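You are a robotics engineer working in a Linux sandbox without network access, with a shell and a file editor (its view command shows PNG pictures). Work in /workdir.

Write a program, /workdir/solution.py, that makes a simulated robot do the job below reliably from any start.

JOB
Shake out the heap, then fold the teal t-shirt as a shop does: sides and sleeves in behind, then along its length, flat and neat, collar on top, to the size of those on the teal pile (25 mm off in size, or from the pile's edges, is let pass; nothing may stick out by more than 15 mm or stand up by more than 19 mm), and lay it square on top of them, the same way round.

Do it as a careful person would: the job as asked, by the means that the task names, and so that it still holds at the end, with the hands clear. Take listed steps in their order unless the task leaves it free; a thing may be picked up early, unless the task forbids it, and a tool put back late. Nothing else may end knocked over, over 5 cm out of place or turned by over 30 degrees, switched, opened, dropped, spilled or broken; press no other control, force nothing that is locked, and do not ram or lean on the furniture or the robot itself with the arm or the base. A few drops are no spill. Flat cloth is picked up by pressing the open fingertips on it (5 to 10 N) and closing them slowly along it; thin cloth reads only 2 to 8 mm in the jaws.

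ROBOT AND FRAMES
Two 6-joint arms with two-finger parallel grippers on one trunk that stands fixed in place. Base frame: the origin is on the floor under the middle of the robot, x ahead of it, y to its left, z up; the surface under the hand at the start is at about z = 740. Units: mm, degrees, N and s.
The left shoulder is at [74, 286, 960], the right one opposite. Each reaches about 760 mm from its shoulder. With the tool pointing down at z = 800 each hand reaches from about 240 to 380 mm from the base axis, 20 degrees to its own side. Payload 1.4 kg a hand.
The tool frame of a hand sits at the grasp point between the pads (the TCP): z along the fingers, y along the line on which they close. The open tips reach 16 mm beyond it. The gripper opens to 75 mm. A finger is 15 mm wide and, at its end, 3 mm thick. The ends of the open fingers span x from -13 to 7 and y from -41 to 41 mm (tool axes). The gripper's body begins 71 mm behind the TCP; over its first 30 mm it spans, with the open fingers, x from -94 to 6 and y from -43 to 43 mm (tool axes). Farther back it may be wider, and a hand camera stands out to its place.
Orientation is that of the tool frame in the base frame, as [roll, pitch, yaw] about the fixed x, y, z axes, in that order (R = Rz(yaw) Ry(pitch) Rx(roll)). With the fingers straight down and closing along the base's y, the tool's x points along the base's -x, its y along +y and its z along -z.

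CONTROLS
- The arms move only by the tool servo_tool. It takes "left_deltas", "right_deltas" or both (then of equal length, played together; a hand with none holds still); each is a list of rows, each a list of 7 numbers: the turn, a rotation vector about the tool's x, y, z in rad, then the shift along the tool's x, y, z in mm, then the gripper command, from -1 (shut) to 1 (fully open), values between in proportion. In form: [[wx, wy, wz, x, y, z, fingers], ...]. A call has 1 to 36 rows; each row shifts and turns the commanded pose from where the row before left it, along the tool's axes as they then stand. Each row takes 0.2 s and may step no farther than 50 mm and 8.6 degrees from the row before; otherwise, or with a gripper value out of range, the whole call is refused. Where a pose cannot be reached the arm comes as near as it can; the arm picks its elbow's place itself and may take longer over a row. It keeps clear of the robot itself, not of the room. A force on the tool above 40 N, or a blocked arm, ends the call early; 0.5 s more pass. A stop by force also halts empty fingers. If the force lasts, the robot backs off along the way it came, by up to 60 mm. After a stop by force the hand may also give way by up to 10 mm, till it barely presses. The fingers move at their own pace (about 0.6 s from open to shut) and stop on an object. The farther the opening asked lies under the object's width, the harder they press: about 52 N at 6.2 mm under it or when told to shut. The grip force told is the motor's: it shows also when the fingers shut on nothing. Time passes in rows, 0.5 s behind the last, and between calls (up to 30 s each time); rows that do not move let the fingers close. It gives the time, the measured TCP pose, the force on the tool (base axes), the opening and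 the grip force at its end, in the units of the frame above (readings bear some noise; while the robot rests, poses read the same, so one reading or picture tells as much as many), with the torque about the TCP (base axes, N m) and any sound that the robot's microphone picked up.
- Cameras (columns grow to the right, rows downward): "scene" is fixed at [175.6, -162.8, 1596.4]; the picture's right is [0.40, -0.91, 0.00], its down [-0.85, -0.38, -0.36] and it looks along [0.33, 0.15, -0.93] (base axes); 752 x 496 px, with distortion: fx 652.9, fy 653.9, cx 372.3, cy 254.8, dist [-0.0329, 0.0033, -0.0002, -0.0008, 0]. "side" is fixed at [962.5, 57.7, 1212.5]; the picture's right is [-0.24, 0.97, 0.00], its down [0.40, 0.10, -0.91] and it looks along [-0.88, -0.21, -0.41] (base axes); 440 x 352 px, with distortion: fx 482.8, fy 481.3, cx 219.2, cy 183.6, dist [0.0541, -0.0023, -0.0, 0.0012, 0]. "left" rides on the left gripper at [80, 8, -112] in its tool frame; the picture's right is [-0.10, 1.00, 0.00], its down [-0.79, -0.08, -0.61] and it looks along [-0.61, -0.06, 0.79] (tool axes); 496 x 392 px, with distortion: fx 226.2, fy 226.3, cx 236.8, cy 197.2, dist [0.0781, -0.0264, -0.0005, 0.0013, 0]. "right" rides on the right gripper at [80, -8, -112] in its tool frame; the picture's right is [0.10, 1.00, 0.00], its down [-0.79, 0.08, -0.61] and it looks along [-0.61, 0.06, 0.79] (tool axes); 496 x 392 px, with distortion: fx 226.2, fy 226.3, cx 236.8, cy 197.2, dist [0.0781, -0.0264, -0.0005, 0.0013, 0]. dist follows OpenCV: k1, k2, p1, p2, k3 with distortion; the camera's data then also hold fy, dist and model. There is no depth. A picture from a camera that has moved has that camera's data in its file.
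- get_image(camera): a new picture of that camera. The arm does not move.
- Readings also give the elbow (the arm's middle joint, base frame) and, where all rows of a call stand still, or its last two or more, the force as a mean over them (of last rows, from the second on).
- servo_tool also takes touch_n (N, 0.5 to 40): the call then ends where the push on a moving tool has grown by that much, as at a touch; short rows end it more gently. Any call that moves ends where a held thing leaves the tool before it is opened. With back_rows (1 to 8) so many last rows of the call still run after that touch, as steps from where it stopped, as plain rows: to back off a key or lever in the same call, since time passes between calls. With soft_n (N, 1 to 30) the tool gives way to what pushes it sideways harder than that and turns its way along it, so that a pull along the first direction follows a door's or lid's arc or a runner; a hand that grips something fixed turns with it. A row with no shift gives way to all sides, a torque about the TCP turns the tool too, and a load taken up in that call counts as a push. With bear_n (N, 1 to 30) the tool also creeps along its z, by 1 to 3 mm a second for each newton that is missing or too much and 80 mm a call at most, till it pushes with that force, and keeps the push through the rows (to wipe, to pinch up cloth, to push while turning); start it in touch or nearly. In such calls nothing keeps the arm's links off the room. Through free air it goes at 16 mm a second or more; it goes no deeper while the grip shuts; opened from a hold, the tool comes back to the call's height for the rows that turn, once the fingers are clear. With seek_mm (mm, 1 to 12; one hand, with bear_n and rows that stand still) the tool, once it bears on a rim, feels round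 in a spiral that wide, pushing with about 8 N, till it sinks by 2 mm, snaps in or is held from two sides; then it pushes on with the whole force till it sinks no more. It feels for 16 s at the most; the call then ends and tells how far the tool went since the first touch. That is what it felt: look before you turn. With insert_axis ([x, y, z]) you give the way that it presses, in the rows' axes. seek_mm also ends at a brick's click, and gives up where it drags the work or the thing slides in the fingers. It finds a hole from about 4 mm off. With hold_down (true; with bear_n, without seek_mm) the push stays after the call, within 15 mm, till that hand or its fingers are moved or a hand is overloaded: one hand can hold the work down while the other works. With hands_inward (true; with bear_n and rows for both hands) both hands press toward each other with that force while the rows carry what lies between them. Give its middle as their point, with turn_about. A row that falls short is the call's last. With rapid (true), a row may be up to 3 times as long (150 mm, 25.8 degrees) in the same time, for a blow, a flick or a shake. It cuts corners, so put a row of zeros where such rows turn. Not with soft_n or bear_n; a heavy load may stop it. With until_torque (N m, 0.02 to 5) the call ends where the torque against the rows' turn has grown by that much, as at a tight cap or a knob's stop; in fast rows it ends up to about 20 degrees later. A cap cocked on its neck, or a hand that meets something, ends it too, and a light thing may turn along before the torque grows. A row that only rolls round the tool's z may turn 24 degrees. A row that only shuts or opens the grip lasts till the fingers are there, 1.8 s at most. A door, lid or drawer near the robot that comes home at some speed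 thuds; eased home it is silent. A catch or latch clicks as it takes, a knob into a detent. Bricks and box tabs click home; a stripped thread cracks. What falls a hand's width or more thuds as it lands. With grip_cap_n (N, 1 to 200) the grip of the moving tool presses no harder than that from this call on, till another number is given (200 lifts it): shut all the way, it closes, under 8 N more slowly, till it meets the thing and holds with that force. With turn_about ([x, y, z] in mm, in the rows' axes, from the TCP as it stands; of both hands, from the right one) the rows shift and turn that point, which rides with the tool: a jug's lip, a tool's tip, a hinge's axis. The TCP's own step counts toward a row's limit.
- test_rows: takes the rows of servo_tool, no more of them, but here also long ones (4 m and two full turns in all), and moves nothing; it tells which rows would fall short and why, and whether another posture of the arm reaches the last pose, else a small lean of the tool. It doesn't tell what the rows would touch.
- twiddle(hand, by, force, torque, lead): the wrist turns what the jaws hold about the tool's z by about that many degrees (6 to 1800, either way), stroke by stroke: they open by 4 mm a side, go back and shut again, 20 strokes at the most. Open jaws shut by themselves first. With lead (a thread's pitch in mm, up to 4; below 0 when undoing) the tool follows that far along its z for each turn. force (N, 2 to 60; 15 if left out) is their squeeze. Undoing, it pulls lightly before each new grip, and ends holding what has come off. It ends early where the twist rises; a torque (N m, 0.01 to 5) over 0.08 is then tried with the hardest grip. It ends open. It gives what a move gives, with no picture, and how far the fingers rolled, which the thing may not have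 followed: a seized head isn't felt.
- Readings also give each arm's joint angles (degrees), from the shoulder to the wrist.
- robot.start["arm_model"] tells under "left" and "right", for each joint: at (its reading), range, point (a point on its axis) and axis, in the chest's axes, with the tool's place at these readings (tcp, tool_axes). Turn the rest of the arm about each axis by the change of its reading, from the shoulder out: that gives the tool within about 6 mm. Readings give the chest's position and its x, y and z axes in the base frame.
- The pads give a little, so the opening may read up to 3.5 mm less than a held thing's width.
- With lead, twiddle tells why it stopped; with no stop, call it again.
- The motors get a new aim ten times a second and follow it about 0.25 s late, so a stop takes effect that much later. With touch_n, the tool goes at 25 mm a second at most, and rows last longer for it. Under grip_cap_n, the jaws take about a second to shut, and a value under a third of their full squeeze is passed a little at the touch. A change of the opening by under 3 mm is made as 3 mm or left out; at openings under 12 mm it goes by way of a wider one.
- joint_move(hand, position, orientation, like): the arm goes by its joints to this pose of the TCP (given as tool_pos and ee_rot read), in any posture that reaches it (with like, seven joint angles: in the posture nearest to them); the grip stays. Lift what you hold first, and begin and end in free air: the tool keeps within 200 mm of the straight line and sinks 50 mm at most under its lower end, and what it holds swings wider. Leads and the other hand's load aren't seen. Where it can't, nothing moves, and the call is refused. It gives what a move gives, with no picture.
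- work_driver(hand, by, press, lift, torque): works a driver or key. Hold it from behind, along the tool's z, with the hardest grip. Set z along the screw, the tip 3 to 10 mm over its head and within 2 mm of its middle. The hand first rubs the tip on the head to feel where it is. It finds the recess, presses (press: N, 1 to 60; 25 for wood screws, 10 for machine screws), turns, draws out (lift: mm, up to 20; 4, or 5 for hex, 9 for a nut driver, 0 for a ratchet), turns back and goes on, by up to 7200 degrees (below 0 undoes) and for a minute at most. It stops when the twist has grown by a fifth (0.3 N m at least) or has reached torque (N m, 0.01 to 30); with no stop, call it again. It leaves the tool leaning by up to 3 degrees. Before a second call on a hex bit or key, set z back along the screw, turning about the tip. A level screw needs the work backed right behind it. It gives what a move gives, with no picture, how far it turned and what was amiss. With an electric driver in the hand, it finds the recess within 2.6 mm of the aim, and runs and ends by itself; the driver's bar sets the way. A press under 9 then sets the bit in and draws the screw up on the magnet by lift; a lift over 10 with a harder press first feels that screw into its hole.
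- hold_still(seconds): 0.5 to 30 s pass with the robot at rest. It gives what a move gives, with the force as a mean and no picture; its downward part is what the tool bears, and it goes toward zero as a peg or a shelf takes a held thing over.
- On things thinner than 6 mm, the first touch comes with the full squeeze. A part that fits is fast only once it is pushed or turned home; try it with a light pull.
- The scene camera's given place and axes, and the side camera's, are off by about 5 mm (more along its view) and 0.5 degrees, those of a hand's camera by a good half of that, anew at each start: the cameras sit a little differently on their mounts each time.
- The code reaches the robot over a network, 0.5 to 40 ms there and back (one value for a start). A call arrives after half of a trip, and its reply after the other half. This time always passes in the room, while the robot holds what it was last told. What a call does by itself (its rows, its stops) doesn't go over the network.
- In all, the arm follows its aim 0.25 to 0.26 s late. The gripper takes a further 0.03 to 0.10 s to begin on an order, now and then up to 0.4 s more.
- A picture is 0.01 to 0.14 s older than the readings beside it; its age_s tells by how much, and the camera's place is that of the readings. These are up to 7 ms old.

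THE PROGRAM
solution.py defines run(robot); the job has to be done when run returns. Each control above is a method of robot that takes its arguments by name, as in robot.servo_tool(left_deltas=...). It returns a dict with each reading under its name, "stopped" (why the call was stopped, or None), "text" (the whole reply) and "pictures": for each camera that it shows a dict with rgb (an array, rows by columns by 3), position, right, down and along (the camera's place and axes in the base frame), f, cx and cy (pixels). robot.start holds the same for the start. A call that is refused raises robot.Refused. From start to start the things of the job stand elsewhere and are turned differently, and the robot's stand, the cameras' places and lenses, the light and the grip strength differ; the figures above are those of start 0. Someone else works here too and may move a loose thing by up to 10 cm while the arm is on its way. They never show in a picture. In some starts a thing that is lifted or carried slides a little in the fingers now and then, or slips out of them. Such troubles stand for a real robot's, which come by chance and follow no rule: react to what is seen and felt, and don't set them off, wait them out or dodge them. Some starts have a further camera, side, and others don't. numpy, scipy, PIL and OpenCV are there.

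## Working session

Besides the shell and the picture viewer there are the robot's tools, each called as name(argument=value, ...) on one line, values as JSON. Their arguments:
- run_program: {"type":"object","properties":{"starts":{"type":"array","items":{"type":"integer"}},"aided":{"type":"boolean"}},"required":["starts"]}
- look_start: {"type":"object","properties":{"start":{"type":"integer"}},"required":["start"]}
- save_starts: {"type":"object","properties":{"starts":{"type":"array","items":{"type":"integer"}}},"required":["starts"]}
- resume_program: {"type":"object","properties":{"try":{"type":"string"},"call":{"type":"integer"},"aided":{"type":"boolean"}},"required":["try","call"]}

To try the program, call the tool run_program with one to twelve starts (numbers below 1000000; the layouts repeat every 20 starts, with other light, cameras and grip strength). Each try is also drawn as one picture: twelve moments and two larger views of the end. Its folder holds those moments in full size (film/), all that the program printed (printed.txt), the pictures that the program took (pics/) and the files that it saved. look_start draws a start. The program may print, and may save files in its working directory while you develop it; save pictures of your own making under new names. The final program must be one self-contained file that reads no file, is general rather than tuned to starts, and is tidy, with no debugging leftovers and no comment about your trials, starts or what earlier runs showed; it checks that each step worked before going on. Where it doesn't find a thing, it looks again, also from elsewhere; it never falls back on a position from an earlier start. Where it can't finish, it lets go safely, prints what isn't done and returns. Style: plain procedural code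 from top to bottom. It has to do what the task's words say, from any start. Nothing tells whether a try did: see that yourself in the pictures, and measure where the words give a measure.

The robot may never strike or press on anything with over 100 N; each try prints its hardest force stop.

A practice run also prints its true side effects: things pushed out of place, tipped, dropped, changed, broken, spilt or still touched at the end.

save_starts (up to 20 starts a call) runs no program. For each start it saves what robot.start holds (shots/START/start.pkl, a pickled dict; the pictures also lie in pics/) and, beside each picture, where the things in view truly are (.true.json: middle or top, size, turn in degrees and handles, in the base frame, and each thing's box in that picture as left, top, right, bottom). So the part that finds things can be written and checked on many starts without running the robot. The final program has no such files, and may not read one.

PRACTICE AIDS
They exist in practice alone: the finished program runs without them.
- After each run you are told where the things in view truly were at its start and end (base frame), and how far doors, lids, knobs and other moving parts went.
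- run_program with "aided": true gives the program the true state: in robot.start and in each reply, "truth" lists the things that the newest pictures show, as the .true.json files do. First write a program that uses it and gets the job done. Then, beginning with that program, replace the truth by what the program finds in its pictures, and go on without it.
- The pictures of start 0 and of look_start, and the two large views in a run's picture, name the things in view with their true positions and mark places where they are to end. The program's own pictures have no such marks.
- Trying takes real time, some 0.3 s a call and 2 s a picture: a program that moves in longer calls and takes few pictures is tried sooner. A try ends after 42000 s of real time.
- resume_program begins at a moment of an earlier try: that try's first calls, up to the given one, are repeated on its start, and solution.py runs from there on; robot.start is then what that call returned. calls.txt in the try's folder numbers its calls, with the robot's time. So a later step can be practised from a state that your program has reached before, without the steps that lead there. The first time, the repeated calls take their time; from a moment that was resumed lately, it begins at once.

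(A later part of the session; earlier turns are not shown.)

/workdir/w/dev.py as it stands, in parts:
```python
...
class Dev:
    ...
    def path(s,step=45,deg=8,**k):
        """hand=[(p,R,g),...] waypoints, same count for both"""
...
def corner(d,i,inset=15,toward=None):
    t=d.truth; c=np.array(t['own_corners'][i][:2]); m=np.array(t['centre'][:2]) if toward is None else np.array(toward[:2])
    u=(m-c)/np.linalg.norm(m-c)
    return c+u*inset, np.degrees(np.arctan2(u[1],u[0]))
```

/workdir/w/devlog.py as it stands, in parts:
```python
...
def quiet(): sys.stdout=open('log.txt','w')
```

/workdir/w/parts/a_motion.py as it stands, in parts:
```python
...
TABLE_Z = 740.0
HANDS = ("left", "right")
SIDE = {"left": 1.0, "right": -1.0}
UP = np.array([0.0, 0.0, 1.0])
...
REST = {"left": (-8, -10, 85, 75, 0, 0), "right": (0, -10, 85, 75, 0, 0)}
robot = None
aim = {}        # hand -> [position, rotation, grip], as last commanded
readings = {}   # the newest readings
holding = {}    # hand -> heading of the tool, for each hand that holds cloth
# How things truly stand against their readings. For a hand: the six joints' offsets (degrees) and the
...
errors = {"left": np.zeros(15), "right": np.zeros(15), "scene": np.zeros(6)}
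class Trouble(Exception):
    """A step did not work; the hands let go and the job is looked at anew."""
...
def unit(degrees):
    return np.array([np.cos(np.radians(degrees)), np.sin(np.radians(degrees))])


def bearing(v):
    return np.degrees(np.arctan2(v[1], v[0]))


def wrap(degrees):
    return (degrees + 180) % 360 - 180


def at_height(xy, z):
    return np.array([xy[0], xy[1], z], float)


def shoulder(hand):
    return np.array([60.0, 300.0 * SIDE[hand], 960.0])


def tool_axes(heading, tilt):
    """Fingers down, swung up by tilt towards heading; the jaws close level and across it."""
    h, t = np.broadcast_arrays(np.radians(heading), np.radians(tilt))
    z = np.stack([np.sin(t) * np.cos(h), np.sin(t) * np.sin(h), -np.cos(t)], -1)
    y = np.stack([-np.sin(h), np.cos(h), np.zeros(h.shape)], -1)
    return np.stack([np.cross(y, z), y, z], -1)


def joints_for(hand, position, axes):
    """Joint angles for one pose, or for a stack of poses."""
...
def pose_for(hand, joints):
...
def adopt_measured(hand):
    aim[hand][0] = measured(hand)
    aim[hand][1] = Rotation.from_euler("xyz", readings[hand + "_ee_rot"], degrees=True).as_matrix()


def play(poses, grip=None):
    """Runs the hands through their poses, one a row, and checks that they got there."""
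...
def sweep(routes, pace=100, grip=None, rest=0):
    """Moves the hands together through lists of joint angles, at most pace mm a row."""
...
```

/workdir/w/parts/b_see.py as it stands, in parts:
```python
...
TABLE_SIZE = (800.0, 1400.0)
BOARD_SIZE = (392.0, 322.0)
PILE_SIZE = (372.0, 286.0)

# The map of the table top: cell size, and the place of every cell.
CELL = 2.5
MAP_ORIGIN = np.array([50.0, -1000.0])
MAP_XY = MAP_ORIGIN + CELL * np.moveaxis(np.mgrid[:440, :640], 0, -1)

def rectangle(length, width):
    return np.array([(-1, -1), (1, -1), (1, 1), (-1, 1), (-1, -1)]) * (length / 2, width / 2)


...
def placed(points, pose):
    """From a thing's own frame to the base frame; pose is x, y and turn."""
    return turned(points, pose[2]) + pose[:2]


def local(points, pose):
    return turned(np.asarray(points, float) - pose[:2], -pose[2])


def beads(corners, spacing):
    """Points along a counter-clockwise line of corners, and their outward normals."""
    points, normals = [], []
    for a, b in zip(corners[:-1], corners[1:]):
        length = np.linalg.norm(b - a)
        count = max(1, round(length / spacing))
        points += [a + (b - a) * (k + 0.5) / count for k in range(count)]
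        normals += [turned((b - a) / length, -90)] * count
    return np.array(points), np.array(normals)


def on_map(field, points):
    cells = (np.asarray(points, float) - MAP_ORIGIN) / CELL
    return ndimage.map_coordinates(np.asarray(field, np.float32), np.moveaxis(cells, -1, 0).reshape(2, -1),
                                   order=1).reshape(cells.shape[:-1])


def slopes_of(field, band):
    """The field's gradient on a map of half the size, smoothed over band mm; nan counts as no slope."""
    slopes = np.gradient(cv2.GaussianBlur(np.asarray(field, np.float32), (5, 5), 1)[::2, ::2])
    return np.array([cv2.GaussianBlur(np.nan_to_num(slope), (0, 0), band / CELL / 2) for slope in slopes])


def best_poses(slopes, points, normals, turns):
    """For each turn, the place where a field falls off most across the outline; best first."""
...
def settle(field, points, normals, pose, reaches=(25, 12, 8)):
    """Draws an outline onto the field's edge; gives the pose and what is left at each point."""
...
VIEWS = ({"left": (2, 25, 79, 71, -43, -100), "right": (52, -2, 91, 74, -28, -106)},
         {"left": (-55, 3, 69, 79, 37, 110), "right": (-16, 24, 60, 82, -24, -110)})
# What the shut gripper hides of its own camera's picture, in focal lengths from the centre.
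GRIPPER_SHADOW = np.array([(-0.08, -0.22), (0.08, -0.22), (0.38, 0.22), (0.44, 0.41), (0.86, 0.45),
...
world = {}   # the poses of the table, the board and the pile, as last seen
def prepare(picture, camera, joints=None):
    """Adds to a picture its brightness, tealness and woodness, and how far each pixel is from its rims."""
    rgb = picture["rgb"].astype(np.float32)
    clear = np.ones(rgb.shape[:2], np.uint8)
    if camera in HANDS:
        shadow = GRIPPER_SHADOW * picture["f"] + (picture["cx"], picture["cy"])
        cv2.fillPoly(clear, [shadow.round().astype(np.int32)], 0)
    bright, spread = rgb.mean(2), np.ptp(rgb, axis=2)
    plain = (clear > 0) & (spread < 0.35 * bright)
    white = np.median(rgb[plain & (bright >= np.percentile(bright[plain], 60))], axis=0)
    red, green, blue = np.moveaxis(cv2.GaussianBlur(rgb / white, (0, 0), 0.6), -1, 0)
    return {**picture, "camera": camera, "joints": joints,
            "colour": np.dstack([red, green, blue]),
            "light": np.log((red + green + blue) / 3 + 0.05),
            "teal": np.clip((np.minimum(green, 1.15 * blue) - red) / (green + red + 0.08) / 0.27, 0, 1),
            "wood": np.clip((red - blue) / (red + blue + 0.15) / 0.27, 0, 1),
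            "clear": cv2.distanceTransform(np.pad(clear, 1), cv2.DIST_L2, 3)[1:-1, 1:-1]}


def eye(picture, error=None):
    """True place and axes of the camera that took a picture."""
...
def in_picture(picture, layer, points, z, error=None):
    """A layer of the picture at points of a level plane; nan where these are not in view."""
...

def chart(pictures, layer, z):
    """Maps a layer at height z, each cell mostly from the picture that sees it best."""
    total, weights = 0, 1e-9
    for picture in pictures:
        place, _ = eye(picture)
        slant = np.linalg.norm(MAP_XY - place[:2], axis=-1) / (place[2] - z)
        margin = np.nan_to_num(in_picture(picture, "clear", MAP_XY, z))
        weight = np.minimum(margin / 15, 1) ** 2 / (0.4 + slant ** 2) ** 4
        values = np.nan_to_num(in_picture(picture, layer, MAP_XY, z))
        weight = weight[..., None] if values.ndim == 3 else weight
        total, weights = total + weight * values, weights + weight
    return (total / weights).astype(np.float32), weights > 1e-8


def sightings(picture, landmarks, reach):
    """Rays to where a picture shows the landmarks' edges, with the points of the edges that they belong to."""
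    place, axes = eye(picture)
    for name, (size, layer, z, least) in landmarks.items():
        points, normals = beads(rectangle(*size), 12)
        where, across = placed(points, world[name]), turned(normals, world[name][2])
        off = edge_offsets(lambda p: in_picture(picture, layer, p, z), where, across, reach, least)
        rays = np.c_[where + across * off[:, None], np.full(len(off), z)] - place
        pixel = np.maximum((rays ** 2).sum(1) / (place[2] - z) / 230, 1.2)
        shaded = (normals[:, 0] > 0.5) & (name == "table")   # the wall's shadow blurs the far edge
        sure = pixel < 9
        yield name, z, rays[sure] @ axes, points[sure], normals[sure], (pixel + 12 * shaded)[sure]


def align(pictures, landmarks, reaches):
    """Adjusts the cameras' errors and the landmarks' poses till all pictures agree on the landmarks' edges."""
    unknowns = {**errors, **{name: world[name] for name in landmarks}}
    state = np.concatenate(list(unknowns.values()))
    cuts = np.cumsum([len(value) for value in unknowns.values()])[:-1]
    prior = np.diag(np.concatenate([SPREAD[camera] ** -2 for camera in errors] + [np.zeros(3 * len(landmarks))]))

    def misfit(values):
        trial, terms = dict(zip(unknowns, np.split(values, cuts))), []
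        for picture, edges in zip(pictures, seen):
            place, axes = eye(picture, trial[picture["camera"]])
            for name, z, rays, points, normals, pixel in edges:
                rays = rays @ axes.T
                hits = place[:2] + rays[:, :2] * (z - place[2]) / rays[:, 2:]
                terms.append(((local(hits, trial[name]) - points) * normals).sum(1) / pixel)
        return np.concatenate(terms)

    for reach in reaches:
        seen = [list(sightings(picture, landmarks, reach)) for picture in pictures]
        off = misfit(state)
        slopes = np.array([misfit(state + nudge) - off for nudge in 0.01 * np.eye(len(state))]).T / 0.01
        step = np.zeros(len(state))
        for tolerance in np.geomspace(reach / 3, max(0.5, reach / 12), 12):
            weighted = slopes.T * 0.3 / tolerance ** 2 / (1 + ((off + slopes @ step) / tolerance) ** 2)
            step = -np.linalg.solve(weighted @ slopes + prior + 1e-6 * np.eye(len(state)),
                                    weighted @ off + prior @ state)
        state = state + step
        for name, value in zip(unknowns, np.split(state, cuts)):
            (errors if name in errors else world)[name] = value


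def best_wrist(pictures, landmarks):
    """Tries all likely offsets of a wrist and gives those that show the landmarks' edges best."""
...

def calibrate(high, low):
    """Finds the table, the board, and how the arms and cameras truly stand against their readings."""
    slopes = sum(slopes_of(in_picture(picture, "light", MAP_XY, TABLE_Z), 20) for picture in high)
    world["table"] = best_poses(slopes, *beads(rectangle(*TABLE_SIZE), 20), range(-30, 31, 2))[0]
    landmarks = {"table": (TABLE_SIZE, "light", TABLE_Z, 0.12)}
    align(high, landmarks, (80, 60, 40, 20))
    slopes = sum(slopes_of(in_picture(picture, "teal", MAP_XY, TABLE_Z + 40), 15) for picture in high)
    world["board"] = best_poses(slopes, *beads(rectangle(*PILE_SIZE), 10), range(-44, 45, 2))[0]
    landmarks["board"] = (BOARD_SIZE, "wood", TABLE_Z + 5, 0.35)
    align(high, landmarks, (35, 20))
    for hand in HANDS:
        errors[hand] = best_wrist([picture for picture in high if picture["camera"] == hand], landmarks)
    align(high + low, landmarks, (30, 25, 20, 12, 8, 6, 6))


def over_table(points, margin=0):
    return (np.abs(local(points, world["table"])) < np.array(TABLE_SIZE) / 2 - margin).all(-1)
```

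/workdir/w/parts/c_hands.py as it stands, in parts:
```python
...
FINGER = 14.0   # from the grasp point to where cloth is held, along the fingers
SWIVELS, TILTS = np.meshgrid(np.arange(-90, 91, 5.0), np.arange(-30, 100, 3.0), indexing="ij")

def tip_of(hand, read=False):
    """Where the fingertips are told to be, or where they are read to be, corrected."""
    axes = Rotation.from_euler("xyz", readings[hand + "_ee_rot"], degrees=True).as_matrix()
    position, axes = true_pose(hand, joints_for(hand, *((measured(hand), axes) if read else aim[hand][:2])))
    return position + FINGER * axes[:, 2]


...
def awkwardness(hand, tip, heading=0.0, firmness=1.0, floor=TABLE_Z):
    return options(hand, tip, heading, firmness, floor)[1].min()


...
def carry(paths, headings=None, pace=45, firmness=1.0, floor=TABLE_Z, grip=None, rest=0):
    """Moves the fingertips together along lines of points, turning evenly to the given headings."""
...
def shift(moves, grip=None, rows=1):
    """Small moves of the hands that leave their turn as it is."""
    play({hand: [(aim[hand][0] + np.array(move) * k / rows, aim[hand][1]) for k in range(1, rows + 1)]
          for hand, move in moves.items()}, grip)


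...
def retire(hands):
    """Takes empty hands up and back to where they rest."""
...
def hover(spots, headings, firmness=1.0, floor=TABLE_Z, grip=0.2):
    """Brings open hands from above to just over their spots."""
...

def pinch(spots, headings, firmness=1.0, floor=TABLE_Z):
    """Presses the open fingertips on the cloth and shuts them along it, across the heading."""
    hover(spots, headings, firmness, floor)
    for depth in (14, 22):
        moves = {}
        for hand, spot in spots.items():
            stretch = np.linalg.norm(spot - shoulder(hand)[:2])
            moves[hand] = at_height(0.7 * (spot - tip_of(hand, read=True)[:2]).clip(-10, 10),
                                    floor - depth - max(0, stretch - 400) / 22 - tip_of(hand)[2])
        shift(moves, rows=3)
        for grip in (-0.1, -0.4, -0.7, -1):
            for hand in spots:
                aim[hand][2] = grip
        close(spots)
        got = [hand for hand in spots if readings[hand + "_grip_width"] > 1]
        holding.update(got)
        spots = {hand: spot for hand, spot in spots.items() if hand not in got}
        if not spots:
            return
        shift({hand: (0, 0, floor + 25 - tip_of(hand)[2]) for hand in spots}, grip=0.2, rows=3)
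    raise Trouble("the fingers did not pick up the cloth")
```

```bash
cd /workdir; python3 - <<'E'
s=open('w/parts/a_motion.py').read()
s=s.replace("holding = {}    # hand -> heading of the tool, for each hand that holds cloth","holding = set()   # the hands that hold cloth")
open('w/parts/a_motion.py','w').write(s)

s=open('w/parts/b_see.py').read()
s=s.replace('''def align(pictures, landmarks, reaches):
    """Adjusts the cameras' errors and the landmarks' poses till all pictures agree on the landmarks' edges."""
    unknowns = {**errors, **{name: world[name] for name in landmarks}}''','''def align(pictures, landmarks, reaches, cameras=()):
    """Adjusts the landmarks' poses, and these cameras' errors, till all pictures agree on the landmarks' edges."""
    unknowns = {**{camera: errors[camera] for camera in cameras}, **{name: world[name] for name in landmarks}}''')
s=s.replace("for camera in errors] + [np.zeros","for camera in cameras] + [np.zeros").replace('trial[picture["camera"]])','trial.get(picture["camera"]))')
s=s.replace("1e-6 * np.eye","1e-3 * np.eye")
old=s[s.index("def calibrate("):s.index("def over_table(")]
s=s.replace(old,'''def calibrate(high, low):
    """Finds the table, the board, and how the arms and cameras truly stand against their readings."""
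    slopes = sum(slopes_of(in_picture(picture, "light", MAP_XY, TABLE_Z), 20) for picture in high)
    world["table"] = best_poses(slopes, *beads(rectangle(*TABLE_SIZE), 20), range(-30, 31, 2))[0]
    align(high, TABLE, (80, 60, 40, 20), errors)
    slopes = sum(slopes_of(in_picture(picture, "teal", MAP_XY, PILE_Z), 15) for picture in high)
    world["board"] = best_poses(slopes, *beads(rectangle(*PILE_SIZE), 10), range(-44, 45, 2))[0]
    align(high, TABLE | BOARD, (35, 20), errors)
    for hand in HANDS:
        errors[hand] = best_wrist([picture for picture in high if picture["camera"] == hand], TABLE | BOARD)
    align(high + low, TABLE | BOARD, (30, 25, 20, 12, 8, 6, 6), errors)


''')
s=s.replace("PILE_SIZE = (372.0, 286.0)\n",'''PILE_SIZE = (372.0, 286.0)
PILE_Z = TABLE_Z + 47
# Landmarks: their size, the layer of a picture that shows their edge, its height and its least step.
TABLE = {"table": (TABLE_SIZE, "light", TABLE_Z, 0.12)}
BOARD = {"board": (BOARD_SIZE, "wood", TABLE_Z + 5, 0.35)}
''')
s=s.replace('''# What the shut gripper''','''# Lower views, like the stances of the work, that serve to calibrate the arms: left x, y, heading, tilt.
NEAR_VIEWS = ((300, 300, 0, 0), (600, 300, 0, 30), (300, 200, 60, 0), (350, 330, -70, 0))
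# What the shut gripper''')
old=s[s.index("def chart("):s.index("def sightings(")]
s=s.replace(old,'''def chart(pictures, layer, z, past_pile=False):
    """Maps a layer at height z, each cell mostly from the picture that sees it best; nan where none does."""
    total, weights = 0, 0
    for picture in pictures:
        place, _ = eye(picture)
        slant = np.linalg.norm(MAP_XY - place[:2], axis=-1) / (place[2] - z)
        margin = np.nan_to_num(in_picture(picture, "clear", MAP_XY, z))
        values = in_picture(picture, layer, MAP_XY, z)
        weight = np.minimum(margin / 15, 1) ** 2 / (0.4 + slant ** 2) ** 4
        if past_pile:
            for height in (z, PILE_Z):
                passing = place[:2] + (MAP_XY - place[:2]) * (place[2] - height) / (place[2] - z)
                weight *= ~inside(passing, world["board"], BOARD_SIZE, -5)
        weight = (weight[..., None] if values.ndim == 3 else weight) * np.isfinite(values)
        total, weights = total + weight * np.nan_to_num(values), weights + weight
    return (total / np.where(weights > 1e-8, weights, np.nan)).astype(np.float32)


''')
s=s[:s.index("def over_table(")]+'''def find_board(pictures):
    wood = np.where(inside(MAP_XY, world["table"], TABLE_SIZE, -40), chart(pictures, "wood", TABLE_Z + 5), np.nan)
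    world["board"] = best_poses(slopes_of(wood, 5), *beads(rectangle(*BOARD_SIZE), 10), range(-44, 45, 2))[0]
    align(pictures, BOARD, (15, 8, 6))


def take_picture(camera):
    joints = joints_for(camera, *aim[camera][:2]) if camera in HANDS else None
    return prepare(robot.get_image(camera=camera)["pictures"][camera], camera, joints)


def look(hands=HANDS):
    """Pictures of the table from above, by the cameras of these empty hands."""
    pictures = []
    for view in VIEWS:
        sweep({hand: [view[hand]] for hand in hands}, grip=-1, rest=1)
        pictures += [take_picture(hand) for hand in hands]
    return pictures


def find_bearings():
    """Looks from above and from nearby, and calibrates by what is seen."""
    high, low = [take_picture("scene")] + look(), []
    sweep({hand: [REST[hand]] for hand in HANDS})
    for x, y, heading, tilt in NEAR_VIEWS:
        sweep({hand: [joints_for(hand, np.array([x, y * SIDE[hand], 940.0]), tool_axes(heading * SIDE[hand], tilt))]
               for hand in HANDS}, rest=1)
        low += [take_picture(hand) for hand in HANDS]
    sweep({hand: [REST[hand]] for hand in HANDS})
    calibrate(high, low)
'''
s=s.replace("def beads(",'''def inside(points, pose, size, margin=0):
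    return (np.abs(local(points, pose)) < np.array(size) / 2 - margin).all(-1)


def beads(''')
s=s.replace('''    return {**picture, "camera"''','''    light = np.log((red + green + blue) / 3 + 0.05)
    teal = np.clip((np.minimum(green, 1.15 * blue) - red) / (green + red + 0.08) / 0.27, 0, 1)
    return {**picture, "camera"''')
s=s.replace('''            "light": np.log((red + green + blue) / 3 + 0.05),
            "teal": np.clip((np.minimum(green, 1.15 * blue) - red) / (green + red + 0.08) / 0.27, 0, 1),
''','''            "light": light, "teal": teal,
            "cloth": np.where((teal < 0.4) & (light < -1.1), np.float32("nan"), teal),
''')
open('w/parts/b_see.py','w').write(s)

s=open('w/parts/c_hands.py').read()
s=s.replace("np.arange(-30, 100, 3.0)","np.arange(-30, 124, 3.0)")
s=s[:s.index("def pinch(")]+'''def pinch(spots, headings, opening=0.2, firmness=1.0, floor=TABLE_Z):
    """Presses the open fingertips on the cloth and shuts them along it, across the heading."""
    hover(spots, headings, firmness, floor, opening)
    for depth in (14, 24):
        moves = {}
        for hand, spot in spots.items():
            softness = max(0, np.linalg.norm(spot - shoulder(hand)[:2]) - 400) / 22
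            moves[hand] = at_height(0.7 * (spot - tip_of(hand, read=True)[:2]).clip(-10, 10),
                                    floor - depth - softness - tip_of(hand)[2])
        shift(moves, rows=3)
        shift({hand: (0, 0, 0) for hand in spots}, grip=-1)
        holding.update(hand for hand in spots if readings[hand + "_grip_width"] > 1)
        spots = {hand: spot for hand, spot in spots.items() if hand not in holding}
        if not spots:
            return
        shift({hand: (0, 0, floor + 25 - tip_of(hand)[2]) for hand in spots}, grip=opening, rows=3)
    raise Trouble("the fingers did not pick up the cloth")


def let_go(hands, floor=TABLE_Z):
    """Opens the hands and draws them up."""
    holding.difference_update(hands)
    shift({hand: (0, 0, 0) for hand in hands}, grip=-0.2)
    carry({hand: [tip_of(hand) + 40 * UP, at_height(tip_of(hand), max(tip_of(hand)[2] + 50, floor + 200))]
           for hand in hands}, firmness=0.3, floor=floor)


def gap():
    return np.linalg.norm(tip_of("left", read=True) - tip_of("right", read=True))


def pull_taut():
    """Moves the hands apart till the cloth between them holds them back; gives its length."""
    across = tip_of("left") - tip_of("right")
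    across /= np.linalg.norm(across)
    while gap() < 860:
        if np.linalg.norm(tip_of("left") - tip_of("right")) - gap() > 24:
            return gap()
        shift({hand: 15 * SIDE[hand] * across for hand in HANDS})
    raise Trouble("the hands do not hold the same cloth")


def shake(hands, stroke, times=2):
    play({hand: [(aim[hand][0] + np.array(stroke) * out, aim[hand][1]) for out in (1, 1, 0, 0) * times]
          for hand in hands})


def farthest(hand, start, direction, z, most, floor=TABLE_Z):
    """How far from start, up to most, the fingertips reach with ease at height z."""
    for distance in np.arange(most, 0, -5.0):
        if awkwardness(hand, at_height(start + distance * unit(direction), z), direction, 0.3, floor) < 7:
            return distance
    raise Trouble(f"the {hand} hand cannot reach out")


def push_board(goal):
    """Slides the board sideways towards a pose, with the right hand's open fingertips at its edge."""
    board = world["board"]
    sign = np.sign(local(goal[:2], board)[1])
    start, end = (placed((0, -sign * (BOARD_SIZE[1] / 2 + 8)), pose) for pose in (board, goal))
    back = -sign * 25 * unit(board[2] + 90)
    hover({"right": start + back}, {"right": board[2] - sign * 90}, 300, grip=1)
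    carry({"right": [at_height(start + back, TABLE_Z - 4)]}, firmness=300)
    carry({"right": [at_height(start, TABLE_Z - 4), at_height(end, TABLE_Z - 4)]},
          {"right": goal[2] - sign * 90}, 25, 300)
    for _ in range(3):
        short = end - tip_of("right", read=True)[:2]
        if sign * short @ unit(goal[2] + 90) < 5:
            break
        carry({"right": [tip_of("right") + at_height(short.clip(-40, 40), 0)]}, pace=20, firmness=300)
    carry({"right": [at_height(end + back, TABLE_Z + 5), at_height(end + back, TABLE_Z + 200)]}, firmness=1)


def move_board(goal, tolerance):
    """Pushes the board till it is seen to lie at the goal."""
    for _ in range(4):
        if abs(local(goal[:2], world["board"])[1]) < tolerance:
            return
        push_board(goal)
        retire(["right"])
        find_board(look())
        sweep({hand: [REST[hand]] for hand in HANDS})
    raise Trouble("the board would not slide to its place")
'''
open('w/parts/c_hands.py','w').write(s)
E
cat > w/parts/d_shirt.py <<'E'
from c_hands import *
# ---------------------------------------------------------------- the shirt

# The shirt's own frame starts in the middle of its hem; x runs across it and y to the collar.
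HALF_OUTLINE = np.array([(230, 0), (230, 415), (262, 398), (358, 520), (326, 557), (290, 588),
                         (207, 645), (91, 704), (79, 722), (20, 705)], float)
OUTLINE = np.vstack([HALF_OUTLINE, HALF_OUTLINE[::-1] * (-1, 1), HALF_OUTLINE[:1]])
FOLD = PILE_SIZE[1] / 2
HEM_FOLD, SHOULDER_FOLD = np.array([FOLD, 0.0]), np.array([FOLD, 678.0])


def cloth_on_table(pictures, z=TABLE_Z + 3):
    """A map that is 1 on the shirt, 0 on the bare table and nan where neither is seen; and the shirt's cells."""
    field = chart(pictures, "cloth", z, past_pile=True)
    labels, count = ndimage.label(ndimage.binary_opening(field > 0.5, iterations=2))
    sizes = np.bincount(labels.ravel())[1:]
    if not count or sizes.max() * CELL ** 2 < 8000:
        raise Trouble("the shirt is not in sight")
    shirt = ndimage.binary_fill_holes(ndimage.binary_dilation(labels == 1 + sizes.argmax(), iterations=3, mask=field > 0.5))
    return np.where(shirt, np.fmax(field, ndimage.binary_erosion(shirt, iterations=2)), field), shirt


def outermost_tip(shirt, origin):
    """The shirt's tip that is farthest from origin: where to pinch it, and the way that it points."""
    points = MAP_XY[shirt]
    tip = points[np.linalg.norm(points - origin, axis=1).argmax()]
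    direction = bearing(tip - points[np.linalg.norm(points - tip, axis=1) < 60].mean(0))
    tip = points[np.linalg.norm(points - tip, axis=1) < 25].mean(0)
    return tip, direction


def across(direction, hand, spot):
    """The heading at which the jaws shut along a direction."""
    outward = bearing(spot - shoulder(hand)[:2]) / 2
    return outward + wrap(2 * (direction + 90 - outward)) / 2


def piece(wanted):
    points, normals = beads(OUTLINE, 8)
    keep = wanted(*points.T)
    return points[keep], normals[keep]


HEM_PIECE = piece(lambda x, y: (x > 20) & (y < 220))
SHOULDER_PIECE = piece(lambda x, y: (x > -100) & (y > 580))
SLEEVE_PIECE = piece(lambda x, y: (x > -90) & (y > 330))
FAR_PIECE = piece(lambda x, y: (x > -100) & (x < 290))


def fit(field, outline, pose):
    """Settles a piece of the outline on the map; gives its pose and the share of it that fits."""
    pose, off = settle(field, *outline, pose)
    return pose, np.mean(np.abs(off) < 5)


def search(field, outline, turns):
    poses = best_poses(slopes_of(field, 6), *outline, turns)
    return max((fit(field, outline, pose) for pose in poses[:5]), key=lambda found: found[1])


def choose_bed():
    """Where to lay the shirt for its folds: collar to the left, on the table and well in reach."""
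    best = None
    for bed in np.mgrid[350:520:5, -470:-280:10, -16:17:1].reshape(3, -1).T.astype(float):
        points = placed([(-FOLD, 0), (-FOLD, 690), (FOLD, 720), (300, 520), (-120, 680), (230, 20)], bed)
        if (inside(points[:4], world["table"], TABLE_SIZE, 10).all() and points[:2, 0].min() > 230
                and points[1, 1] < 360 and np.linalg.norm(points[4] - shoulder("right")[:2]) < 670):
            cost = (np.linalg.norm(points[3] - shoulder("left")[:2]) + 1.5 * abs(bed[2])
                    + 0.3 * np.linalg.norm(points[5] - shoulder("right")[:2]))
            best = (cost, bed) if best is None or cost < best[0] else best
    return best[1]


def make_room():
    """Slides the board to the right till it is clear of the bed."""
    board = world["board"]
    overlap = local(placed(rectangle(*BOARD_SIZE), board), world["bed"])[:, 1].max() + 45
    if overlap > 0:
        move_board(board - (*(overlap + 10) * unit(board[2] + 90), 0), 20)


def lay_down(ends, direction, hanging, height=8):
    """Lets the hanging cloth touch down far out and draws it towards the robot, so that it lies flat."""
    headings = dict.fromkeys(HANDS, direction)
    out = min(farthest(hand, ends[hand], direction, TABLE_Z + hanging, hanging + 40) for hand in HANDS)
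    carry({hand: [at_height(ends[hand] + out * unit(direction), TABLE_Z + hanging)] for hand in HANDS},
          headings, firmness=0.3)
    carry({hand: [at_height(ends[hand], TABLE_Z + 25), at_height(ends[hand], TABLE_Z + height)] for hand in HANDS},
          headings, firmness=0.3)


def hold_up(middle, direction, length, z):
    """Raises the cloth between the hands, level and taut; gives its length."""
    line = {hand: middle + SIDE[hand] * length / 2 * unit(direction + 90) for hand in HANDS}
    carry({hand: [at_height(tip_of(hand), max(tip_of(hand)[2], TABLE_Z + 90)), at_height(line[hand], z)]
           for hand in HANDS}, dict.fromkeys(HANDS, direction), 60, 0.3)
    return pull_taut()


def shake_out():
    """Hangs the shirt by a sleeve from the left hand and shakes it; the right hand takes the trailing corner."""
    for _ in range(3):
        _, shirt = cloth_on_table(look(), TABLE_Z + 12)
        spot, direction = outermost_tip(shirt, MAP_XY[shirt].mean(0))
        sweep({hand: [REST[hand]] for hand in HANDS})
        hand = "left" if awkwardness("left", at_height(spot, TABLE_Z), across(direction, "left", spot)) < 5 else "right"
        pinch({hand: spot}, {hand: across(direction, hand, spot)}, 0.4)
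        if hand == "left":
            break
        carry({hand: [at_height(spot, TABLE_Z + 60), (420, 100, TABLE_Z + 60), (420, 110, TABLE_Z + 15)]}, firmness=0.1)
        let_go([hand])
        retire([hand])
    sweep({"right": [(-35, -10, 85, 75, 0, 0)]})
    carry({"left": [at_height(spot, 900), (400, -40, 1250), (350, -20, 1490)]}, {"left": -45}, 60, 0.1)
    shake(["left"], (0, 0, -100))
    carry({"left": [(380, 180, 1380), (400, 390, 1150)]}, {"left": 0}, 50, 0.1)
    _, shirt = cloth_on_table(look(["right"]))
    spot, direction = outermost_tip(shirt & (MAP_XY[..., 1] < 250), tip_of("left")[:2])
    pinch({"right": spot}, {"right": across(direction, "right", spot)}, 0.4)


def spread_out():
    """From a sleeve and the opposite corner of the hem to a shirt whose far side lies flat."""
    length = hold_up(np.array([500.0, -20.0]), 0, np.linalg.norm(tip_of("left") - tip_of("right")), 1300)
    print("diagonal", length)
    shake(HANDS, (-100, 0, 0))
    lay_down({hand: np.array([280, -20 + SIDE[hand] * (length + 10) / 2]) for hand in HANDS}, 0, 450, 40)
    let_go(["left"])
    retire(["left"])
    field, _ = cloth_on_table(look(["left"]))
    pose, share = search(field, SLEEVE_PIECE, range(-80, -15, 3))
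    print("sleeve", pose, share)
    pose, share = fit(field, SHOULDER_PIECE, pose)
    print("shoulder", pose, share)
    pinch({"left": placed(SHOULDER_FOLD - (0, 4), pose)}, {"left": pose[2]})
    bed = world["bed"]
    length = hold_up(placed((100, 340), bed), bed[2], 560, 1290)
    print("oblique", length)
    shake(HANDS, (0, 0, -60))
    lay_down({hand: placed((-FOLD - 20, 340 + SIDE[hand] * (length + 10) / 2), bed) for hand in HANDS}, bed[2], 500)
    let_go(HANDS)
    retire(HANDS)


def inspect():
    pictures = look()
    sweep({hand: [REST[hand]] for hand in HANDS})
    field, shirt = cloth_on_table(pictures)
    pose, share = search(field, FAR_PIECE, world["bed"][2] + np.arange(-20, 21, 2))
    hem, hem_share = fit(field, HEM_PIECE, pose)
    top, top_share = fit(field, SHOULDER_PIECE, pose)
    chest = placed(np.mgrid[-70:71:5, 420:561:5].reshape(2, -1).T, top)
    print_share = np.mean(on_map(chart(pictures, "teal", TABLE_Z + 3), chest) < 0.4)
    print("inspect", pose, share, hem, hem_share, top, top_share, "print", print_share)
    return {"field": field, "shirt": shirt, "hem": hem, "top": top, "face up": print_share > 0.05}


def turn_over(seen):
    """Lifts the shirt by its far fold line and lays it back the other way up, that side folded on top."""
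    bed = world["bed"]
    pinch({"left": placed(SHOULDER_FOLD - (0, 4), seen["top"]), "right": placed(HEM_FOLD + (0, 3), seen["hem"])},
          {"left": seen["top"][2], "right": seen["hem"][2]})
    length = hold_up(placed((100, 340), bed), bed[2], 600, 1280)
    print("fold line", length)
    shake(HANDS, (0, 0, -60), 1)
    lay_down({hand: placed((-FOLD, 340 + SIDE[hand] * (length + 10) / 2), bed) for hand in HANDS}, bed[2], 500)
    let_go(HANDS)
    retire(HANDS)
E
cat > w/devrun.py <<'E'
import sys,os,pickle,time,traceback,glob
sys.path.insert(0,'/workdir/w'); sys.path.insert(0,'/workdir/w/parts')
import numpy as np, devlog, importlib
import a_motion as c
np.set_printoptions(precision=1,suppress=True,linewidth=200,legacy='1.25')
MODS=[importlib.import_module(os.path.basename(f)[:-3]) for f in sorted(glob.glob('/workdir/w/parts/?_*.py'))]
def setall(name,v):
    for m in MODS:
        if hasattr(m,name): setattr(m,name,v)
from b_see import *
KEEP=('rgb','position','right','down','along','f','fy','cx','cy','dist','camera','joints')
R=None
def begin(r,resume=None):
    global R
    devlog.quiet(); R=devlog.Tap(r,c); setall('robot',R); readings.update(r.start)
    look0=MODS[1].look
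    def look(*a,**k):
        P=look0(*a,**k)
        pickle.dump(([{k:p[k] for k in KEEP} for p in P],dict(world),dict(errors),dict(R.truth)),open(f'look_{R.n:03d}.pkl','wb'))
        print('LOOK',R.n); R.T(); return P
    setall('look',look)
    cal0=MODS[1].calibrate
    def calibrate(high,low):
        pickle.dump(([{k:p[k] for k in KEEP} for p in high],[{k:p[k] for k in KEEP} for p in low],dict(R.truth)),open('cal.pkl','wb')); cal0(high,low)
        b=R.truth.get('shirt board'); print('CAL',world,errors,b and world['board']-[*b['centre'][:2],b['yaw']+90])
    setall('calibrate',calibrate)
    if resume:
        S=pickle.load(open(resume,'rb')); aim.update(S['aim']); world.update(S['world']); errors.update(S['errors']); holding.update(S['holding']); R.n=S['n']; R.truth.update(S['truth']); readings.update(S['readings'])
        return R
    for h in HANDS: aim[h]=[None,None,1.0]; adopt_measured(h)
    sweep({h:[joints_for(h,at_height(aim[h][0],max(aim[h][0][2],1000)),aim[h][1]),REST[h]] for h in HANDS},grip=-1)
    return R
def mark(tag):
    print('MARK',tag,R.n,time.strftime('%H:%M:%S')); R.T(); b=R.truth.get('shirt board')
    if b: print('    board',b['centre'],b['yaw']+90,world.get('board'))
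    pickle.dump(dict(aim=aim,world=world,errors=errors,holding=holding,n=R.n,truth=R.truth,readings={k:v for k,v in readings.items() if k not in('pictures','truth')}),open(f'state_{tag}.pkl','wb')); sys.stdout.flush()
E
cat > solution.py <<'E'
import sys; sys.path.insert(0,'/workdir/w')
import devrun; from devrun import mark
from d_shirt import *
import d_shirt as d, traceback
def run(r):
    devrun.begin(r)
    try:
        find_bearings(); world['home']=world['board']; world['bed']=choose_bed(); print(world['bed']); mark('cal')
        make_room(); mark('room')
        shake_out(); mark('shaken')
        spread_out(); mark('spread')
        for k in range(2):
            seen=inspect()
            turn_over(seen); mark('turned%d'%k)
            if seen['face up']: break
        inspect(); mark('end')
    except Exception: traceback.print_exc(file=sys.stdout)
E
cat > w/fake.py <<'E'
"""a robot that just follows, to catch errors in the code"""
import sys,pickle,os; sys.path.insert(0,'/workdir/w'); sys.path.insert(0,'/workdir/w/parts')
from a_motion import *
import a_motion as c
class Fake:
    class Refused(Exception): pass
    def __init__(s,length=640):
        s.p={h:list(pose_for(h,REST[h]))+[1.] for h in HANDS}; s.t=0; s.start=s.rd(); s.L=length
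    def rd(s):
        r={'stopped':None,'text':'','time_s':round(s.t,1)}
        P={h:s.p[h][0].copy() for h in HANDS}
        if len(holding)==2:
            d=P['left']-P['right']; n=np.linalg.norm(d)
            if n>s.L: P['left']-=d/n*(n-s.L)/2; P['right']+=d/n*(n-s.L)/2
        for h in HANDS:
            r[h+'_tool_pos']=P[h]; r[h+'_ee_rot']=Rotation.from_matrix(s.p[h][1]).as_euler('xyz',degrees=True); r[h+'_grip_width']=max(2.5,37.5*(s.p[h][2]+1)); r[h+'_contact_force']=[0,0,0]
        return r
    def servo_tool(s,rapid=False,**k):
        for h in HANDS:
            for row in k.get(h+'_deltas',[]):
                assert np.linalg.norm(row[3:6])<(150 if rapid else 50) and np.degrees(np.linalg.norm(row[:3]))<(25.8 if rapid else 8.6),row
                p,A,g=s.p[h]; s.p[h]=[p+A@row[3:6],A@Rotation.from_rotvec(row[:3]).as_matrix(),row[6]]
        s.t+=.5+.2*len(k.get('left_deltas') or k.get('right_deltas')); return s.rd()
E
cat > w/t_fake.py <<'E'
import sys; sys.path.insert(0,'w')
import devrun,devlog,fake,pickle,time
from d_shirt import *
import d_shirt as d
devlog.quiet=lambda:None
for s in map(int,sys.argv[1:]):
    F=fake.Fake(); holding.clear(); devrun.begin(F)
    W,E=pickle.load(open(f'w/cal_{s}.pkl','rb')); world.update(W); errors.update(E)
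    pics,t=pickle.load(open(f'runs/009_start{s}/pics.pkl','rb')); P=[prepare(p,p['cam'],p['q']) for p in pics[1:5]]
    def look(hands=HANDS):
        for view in VIEWS: sweep({hand: [view[hand]] for hand in hands}, grip=-1, rest=1)
        return P
    devrun.setall('look',look)
    t0=time.time(); world['bed']=bed=choose_bed(); print(bed,time.time()-t0); b=world['board'].copy(); find_board(P); print(b,world['board'])
    push_board(b-(*150*unit(b[2]+90),0)); retire(['right'])
    _,shirt=cloth_on_table(P,752); print('TIP',outermost_tip(shirt,MAP_XY[shirt].mean(0)),t['teal t-shirt']['own_corners'][2])
    d.outermost_tip=lambda s,o:(np.array([380,-110.]),-90) if holding else (np.array([400,0.]),-150)
    shake_out(); d.search=lambda *a:(np.array([0,-310,-48.]),1); d.fit=lambda f,o,p:(p,1); F.L=770
    h0=d.hold_up
    def hu(m,di,l,z): F.L=640 if l<=600 else 770; return h0(m,di,l,z)
    d.hold_up=hu
    spread_out(); turn_over({'top':bed,'hem':bed})
E
python3 w/t_fake.py 27 2>&1 | cut -c1-150 | tail -80
```

```text
#1 0r 0.9s 2  |l 334,261,1111 e0,0,0 F0,0,0 w2.5 |r 337,-300,1111 e0,0,0 F0,0,0 w2.5
[ 375. -440.   -3.] 0.6265099048614502
[ 329.4 -583.     0.7] [ 329.4 -583.     0.7]
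#2 0r 2.8s 7R  |r 323,-394,827 e0,0,0 F0,0,0 w75.0
#3 0r 3.7s 2  |r 323,-394,775 e0,0,0 F0,0,0 w75.0
#4 0r 4.4s 1  |r 323,-394,753 e0,0,0 F0,0,0 w75.0
#5 0r 6.5s 8  |r 319,-569,755 e0,0,0 F0,0,0 w75.0
#6 0r 8.2s 6  |r 320,-544,957 e0,0,0 F0,0,0 w75.0
#7 0r 10.1s 7R  |r 337,-300,1111 e0,0,0 F0,0,0 w75.0
TIP (array([ 566.7, -239.1]), -37.344555435924505) [560.0, -254.0, 752.0]
#8 0r 12.4s 9R  |l 471,169,1034 e0,0,0 F0,0,0 w2.5 |r 351,-115,1100 e0,0,0 F0,0,0 w2.5
#9 0r 15.9s 15R  |l 370,90,1205 e0,-0,0 F0,0,0 w2.5 |r 444,-520,1087 e0,0,0 F0,0,0 w2.5
#10 0r 18.0s 8R  |l 334,261,1111 e0,0,0 F0,0,0 w2.5 |r 337,-300,1111 e0,0,0 F0,0,0 w2.5
#11 0r 19.7s 6R  |l 399,2,824 e0,0,0 F0,0,0 w52.5
#12 0r 20.6s 2  |l 398,2,772 e0,0,0 F0,0,0 w52.5
#13 0r 21.7s 3  |l 398,2,738 e0,0,0 F0,0,0 w52.5
#14 0r 22.4s 1  |l 398,2,738 e0,0,0 F0,0,0 w2.5
#15 0r 23.3s 2R  |r 287,-459,1111 e0,0,0 F0,0,0 w2.5
#16 0r 26.6s 14R  |l 341,-13,1487 e0,-0,0 F0,0,0 w2.5
#17 0r 28.7s 8R  |l 341,-13,1487 e0,-0,0 F0,0,0 w2.5
#18 0r 31.6s 12  |l 389,390,1159 e0,-0,0 F0,0,0 w2.5
#19 0r 34.3s 11R  |r 351,-115,1100 e0,0,0 F0,0,0 w2.5
#20 0r 36.0s 6R  |r 444,-520,1087 e0,0,0 F0,0,0 w2.5
#21 0r 38.1s 8R  |r 376,-98,825 e0,0,0 F0,0,0 w52.5
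#22 0r 39.0s 2  |r 376,-98,773 e0,0,0 F0,0,0 w52.5
#23 0r 40.1s 3  |r 376,-98,741 e0,0,0 F0,0,0 w52.5
#24 0r 40.8s 1  |r 376,-98,741 e0,0,0 F0,0,0 w2.5
#25 0r 43.7s 12R  |l 489,307,1306 e0,-0,0 F0,0,0 w2.5 |r 473,-350,1328 e0,0,0 F0,0,0 w2.5
#26 0r 44.4s 1  |l 489,322,1306 e0,-0,0 F0,0,0 w2.5 |r 473,-365,1328 e0,0,0 F0,0,0 w2.5
#27 0r 45.1s 1  |l 489,337,1306 e0,-0,0 F0,0,0 w2.5 |r 473,-380,1328 e0,0,0 F0,0,0 w2.5
#28 0r 45.8s 1  |l 489,352,1306 e0,-0,0 F0,0,0 w2.5 |r 473,-395,1328 e0,0,0 F0,0,0 w2.5
#29 0r 46.5s 1  |l 489,363,1306 e-0,-3,0 F0,0,0 w2.5 |r 473,-407,1328 e0,3,-0 F0,0,0 w2.5
#30 0r 47.2s 1  |l 489,363,1307 e-0,-18,0 F0,0,0 w2.5 |r 474,-407,1327 e0,18,-0 F0,0,0 w2.5
diagonal 766.4433865650338
#31 0r 49.3s 8R  |l 489,363,1307 e-0,-18,0 F0,0,0 w2.5 |r 474,-407,1327 e0,18,-0 F0,0,0 w2.5
#32 0r 51.2s 7  |l 757,362,1191 e-0,-5,0 F0,0,0 w2.5 |r 734,-407,1214 e0,5,-0 F0,0,0 w2.5
#33 0r 54.9s 16R  |l 280,360,795 e-0,-6,0 F0,0,0 w2.5 |r 276,-410,796 e0,6,-0 F0,0,0 w2.5
#34 0r 55.6s 1  |l 280,366,795 e0,0,0 F0,0,0 w30.0
#35 0r 56.9s 4  |l 280,366,955 e0,0,0 F0,0,0 w30.0
#36 0r 58.2s 4R  |l 334,261,1111 e0,0,0 F0,0,0 w30.0
#37 0r 60.3s 8R  |l 471,169,1034 e0,0,0 F0,0,0 w2.5
#38 0r 63.8s 15R  |l 370,90,1205 e0,0,0 F0,0,0 w2.5
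sleeve [   0. -310.  -48.] 1
shoulder [   0. -310.  -48.] 1
#39 0r 66.1s 9R  |l 591,40,822 e-0,0,0 F0,0,0 w45.0
#40 0r 67.0s 2  |l 591,40,770 e-0,0,0 F0,0,0 w45.0
#41 0r 68.1s 3  |l 591,40,729 e-0,0,0 F0,0,0 w45.0
#42 0r 68.8s 1  |l 591,40,729 e-0,0,0 F0,0,0 w2.5
#43 0r 71.5s 11R  |l 496,174,1296 e-0,0,0 F0,0,0 w2.5 |r 452,-388,1318 e-0,0,0 F0,0,0 w2.5
#44 0r 72.2s 1  |l 497,189,1296 e-0,0,0 F0,0,0 w2.5 |r 452,-403,1318 e-0,0,0 F0,0,0 w2.5
#45 0r 72.9s 1  |l 498,204,1296 e-0,0,0 F0,0,0 w2.5 |r 451,-418,1318 e-0,0,0 F0,0,0 w2.5
#46 0r 73.6s 1  |l 498,212,1296 e-1,-7,0 F0,0,0 w2.5 |r 450,-426,1317 e1,7,-0 F0,0,0 w2.5
#47 0r 74.3s 1  |l 498,212,1297 e-2,-22,1 F0,0,0 w2.5 |r 451,-426,1317 e2,22,-1 F0,0,0 w2.5
oblique 634.1195625285902
#48 0r 76.4s 8R  |l 498,212,1297 e-2,-22,1 F0,0,0 w2.5 |r 451,-426,1317 e2,22,-1 F0,0,0 w2.5
#49 0r 78.3s 7R  |l 774,197,1236 e-0,-5,0 F0,0,0 w2.5 |r 714,-439,1263 e0,5,-0 F0,0,0 w2.5
#50 0r 82.2s 17R  |l 250,223,763 e-0,-4,-0 F0,0,0 w2.5 |r 213,-416,753 e0,4,0 F0,0,0 w2.5
#51 0r 82.9s 1  |l 250,227,763 e-0,0,0 F0,0,0 w30.0 |r 213,-420,753 e-0,0,0 F0,0,0 w30.0
#52 0r 84.4s 5  |l 251,227,955 e-0,0,0 F0,0,0 w30.0 |r 213,-421,946 e-0,0,0 F0,0,0 w30.0
#53 0r 85.9s 5R  |l 334,261,1111 e-0,0,0 F0,0,0 w30.0 |r 337,-300,1111 e-0,0,0 F0,0,0 w30.0
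#54 0r 87.6s 6R  |l 550,225,824 e-0,0,0 F0,0,0 w45.0 |r 514,-452,827 e0,-0,-0 F0,0,0 w45.0
#55 0r 88.5s 2  |l 550,225,772 e-0,0,0 F0,0,0 w45.0 |r 514,-452,775 e0,-0,-0 F0,0,0 w45.0
#56 0r 89.6s 3  |l 550,225,736 e-0,0,0 F0,0,0 w45.0 |r 514,-452,739 e0,-0,-0 F0,0,0 w45.0
#57 0r 90.3s 1  |l 550,225,736 e-0,0,0 F0,0,0 w2.5 |r 514,-452,739 e0,-0,-0 F0,0,0 w2.5
#58 0r 92.8s 10R  |l 498,193,1287 e-0,0,0 F0,0,0 w2.5 |r 451,-409,1308 e0,-0,0 F0,0,0 w2.5
#59 0r 93.5s 1  |l 498,208,1287 e-0,0,0 F0,0,0 w2.5 |r 450,-424,1308 e0,-0,0 F0,0,0 w2.5
#60 0r 94.2s 1  |l 498,211,1287 e-1,-12,0 F0,0,0 w2.5 |r 450,-427,1307 e1,12,-0 F0,0,0 w2.5
#61 0r 94.9s 1  |l 498,211,1287 e-2,-27,1 F0,0,0 w2.5 |r 451,-427,1307 e2,27,-1 F0,0,0 w2.5
fold line 635.3750846731235
#62 0r 96.2s 4R  |l 498,211,1287 e-2,-27,1 F0,0,0 w2.5 |r 451,-427,1307 e2,27,-1 F0,0,0 w2.5
#63 0r 98.1s 7R  |l 774,197,1236 e-1,-6,0 F0,0,0 w2.5 |r 714,-439,1263 e1,6,-0 F0,0,0 w2.5
#64 0r 102.0s 17R  |l 268,222,763 e-0,-5,-0 F0,0,0 w2.5 |r 233,-417,755 e0,5,0 F0,0,0 w2.5
#65 0r 102.7s 1  |l 268,227,763 e-0,0,0 F0,0,0 w30.0 |r 233,-423,755 e-0,-0,0 F0,0,0 w30.0
#66 0r 104.2s 5  |l 268,227,955 e-0,0,0 F0,0,0 w30.0 |r 233,-423,947 e-0,-0,0 F0,0,0 w30.0
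#67 0r 105.5s 4R  |l 334,261,1111 e-0,0,0 F0,0,0 w30.0 |r 337,-300,1111 e-0,-0,0 F0,0,0 w30.0
```

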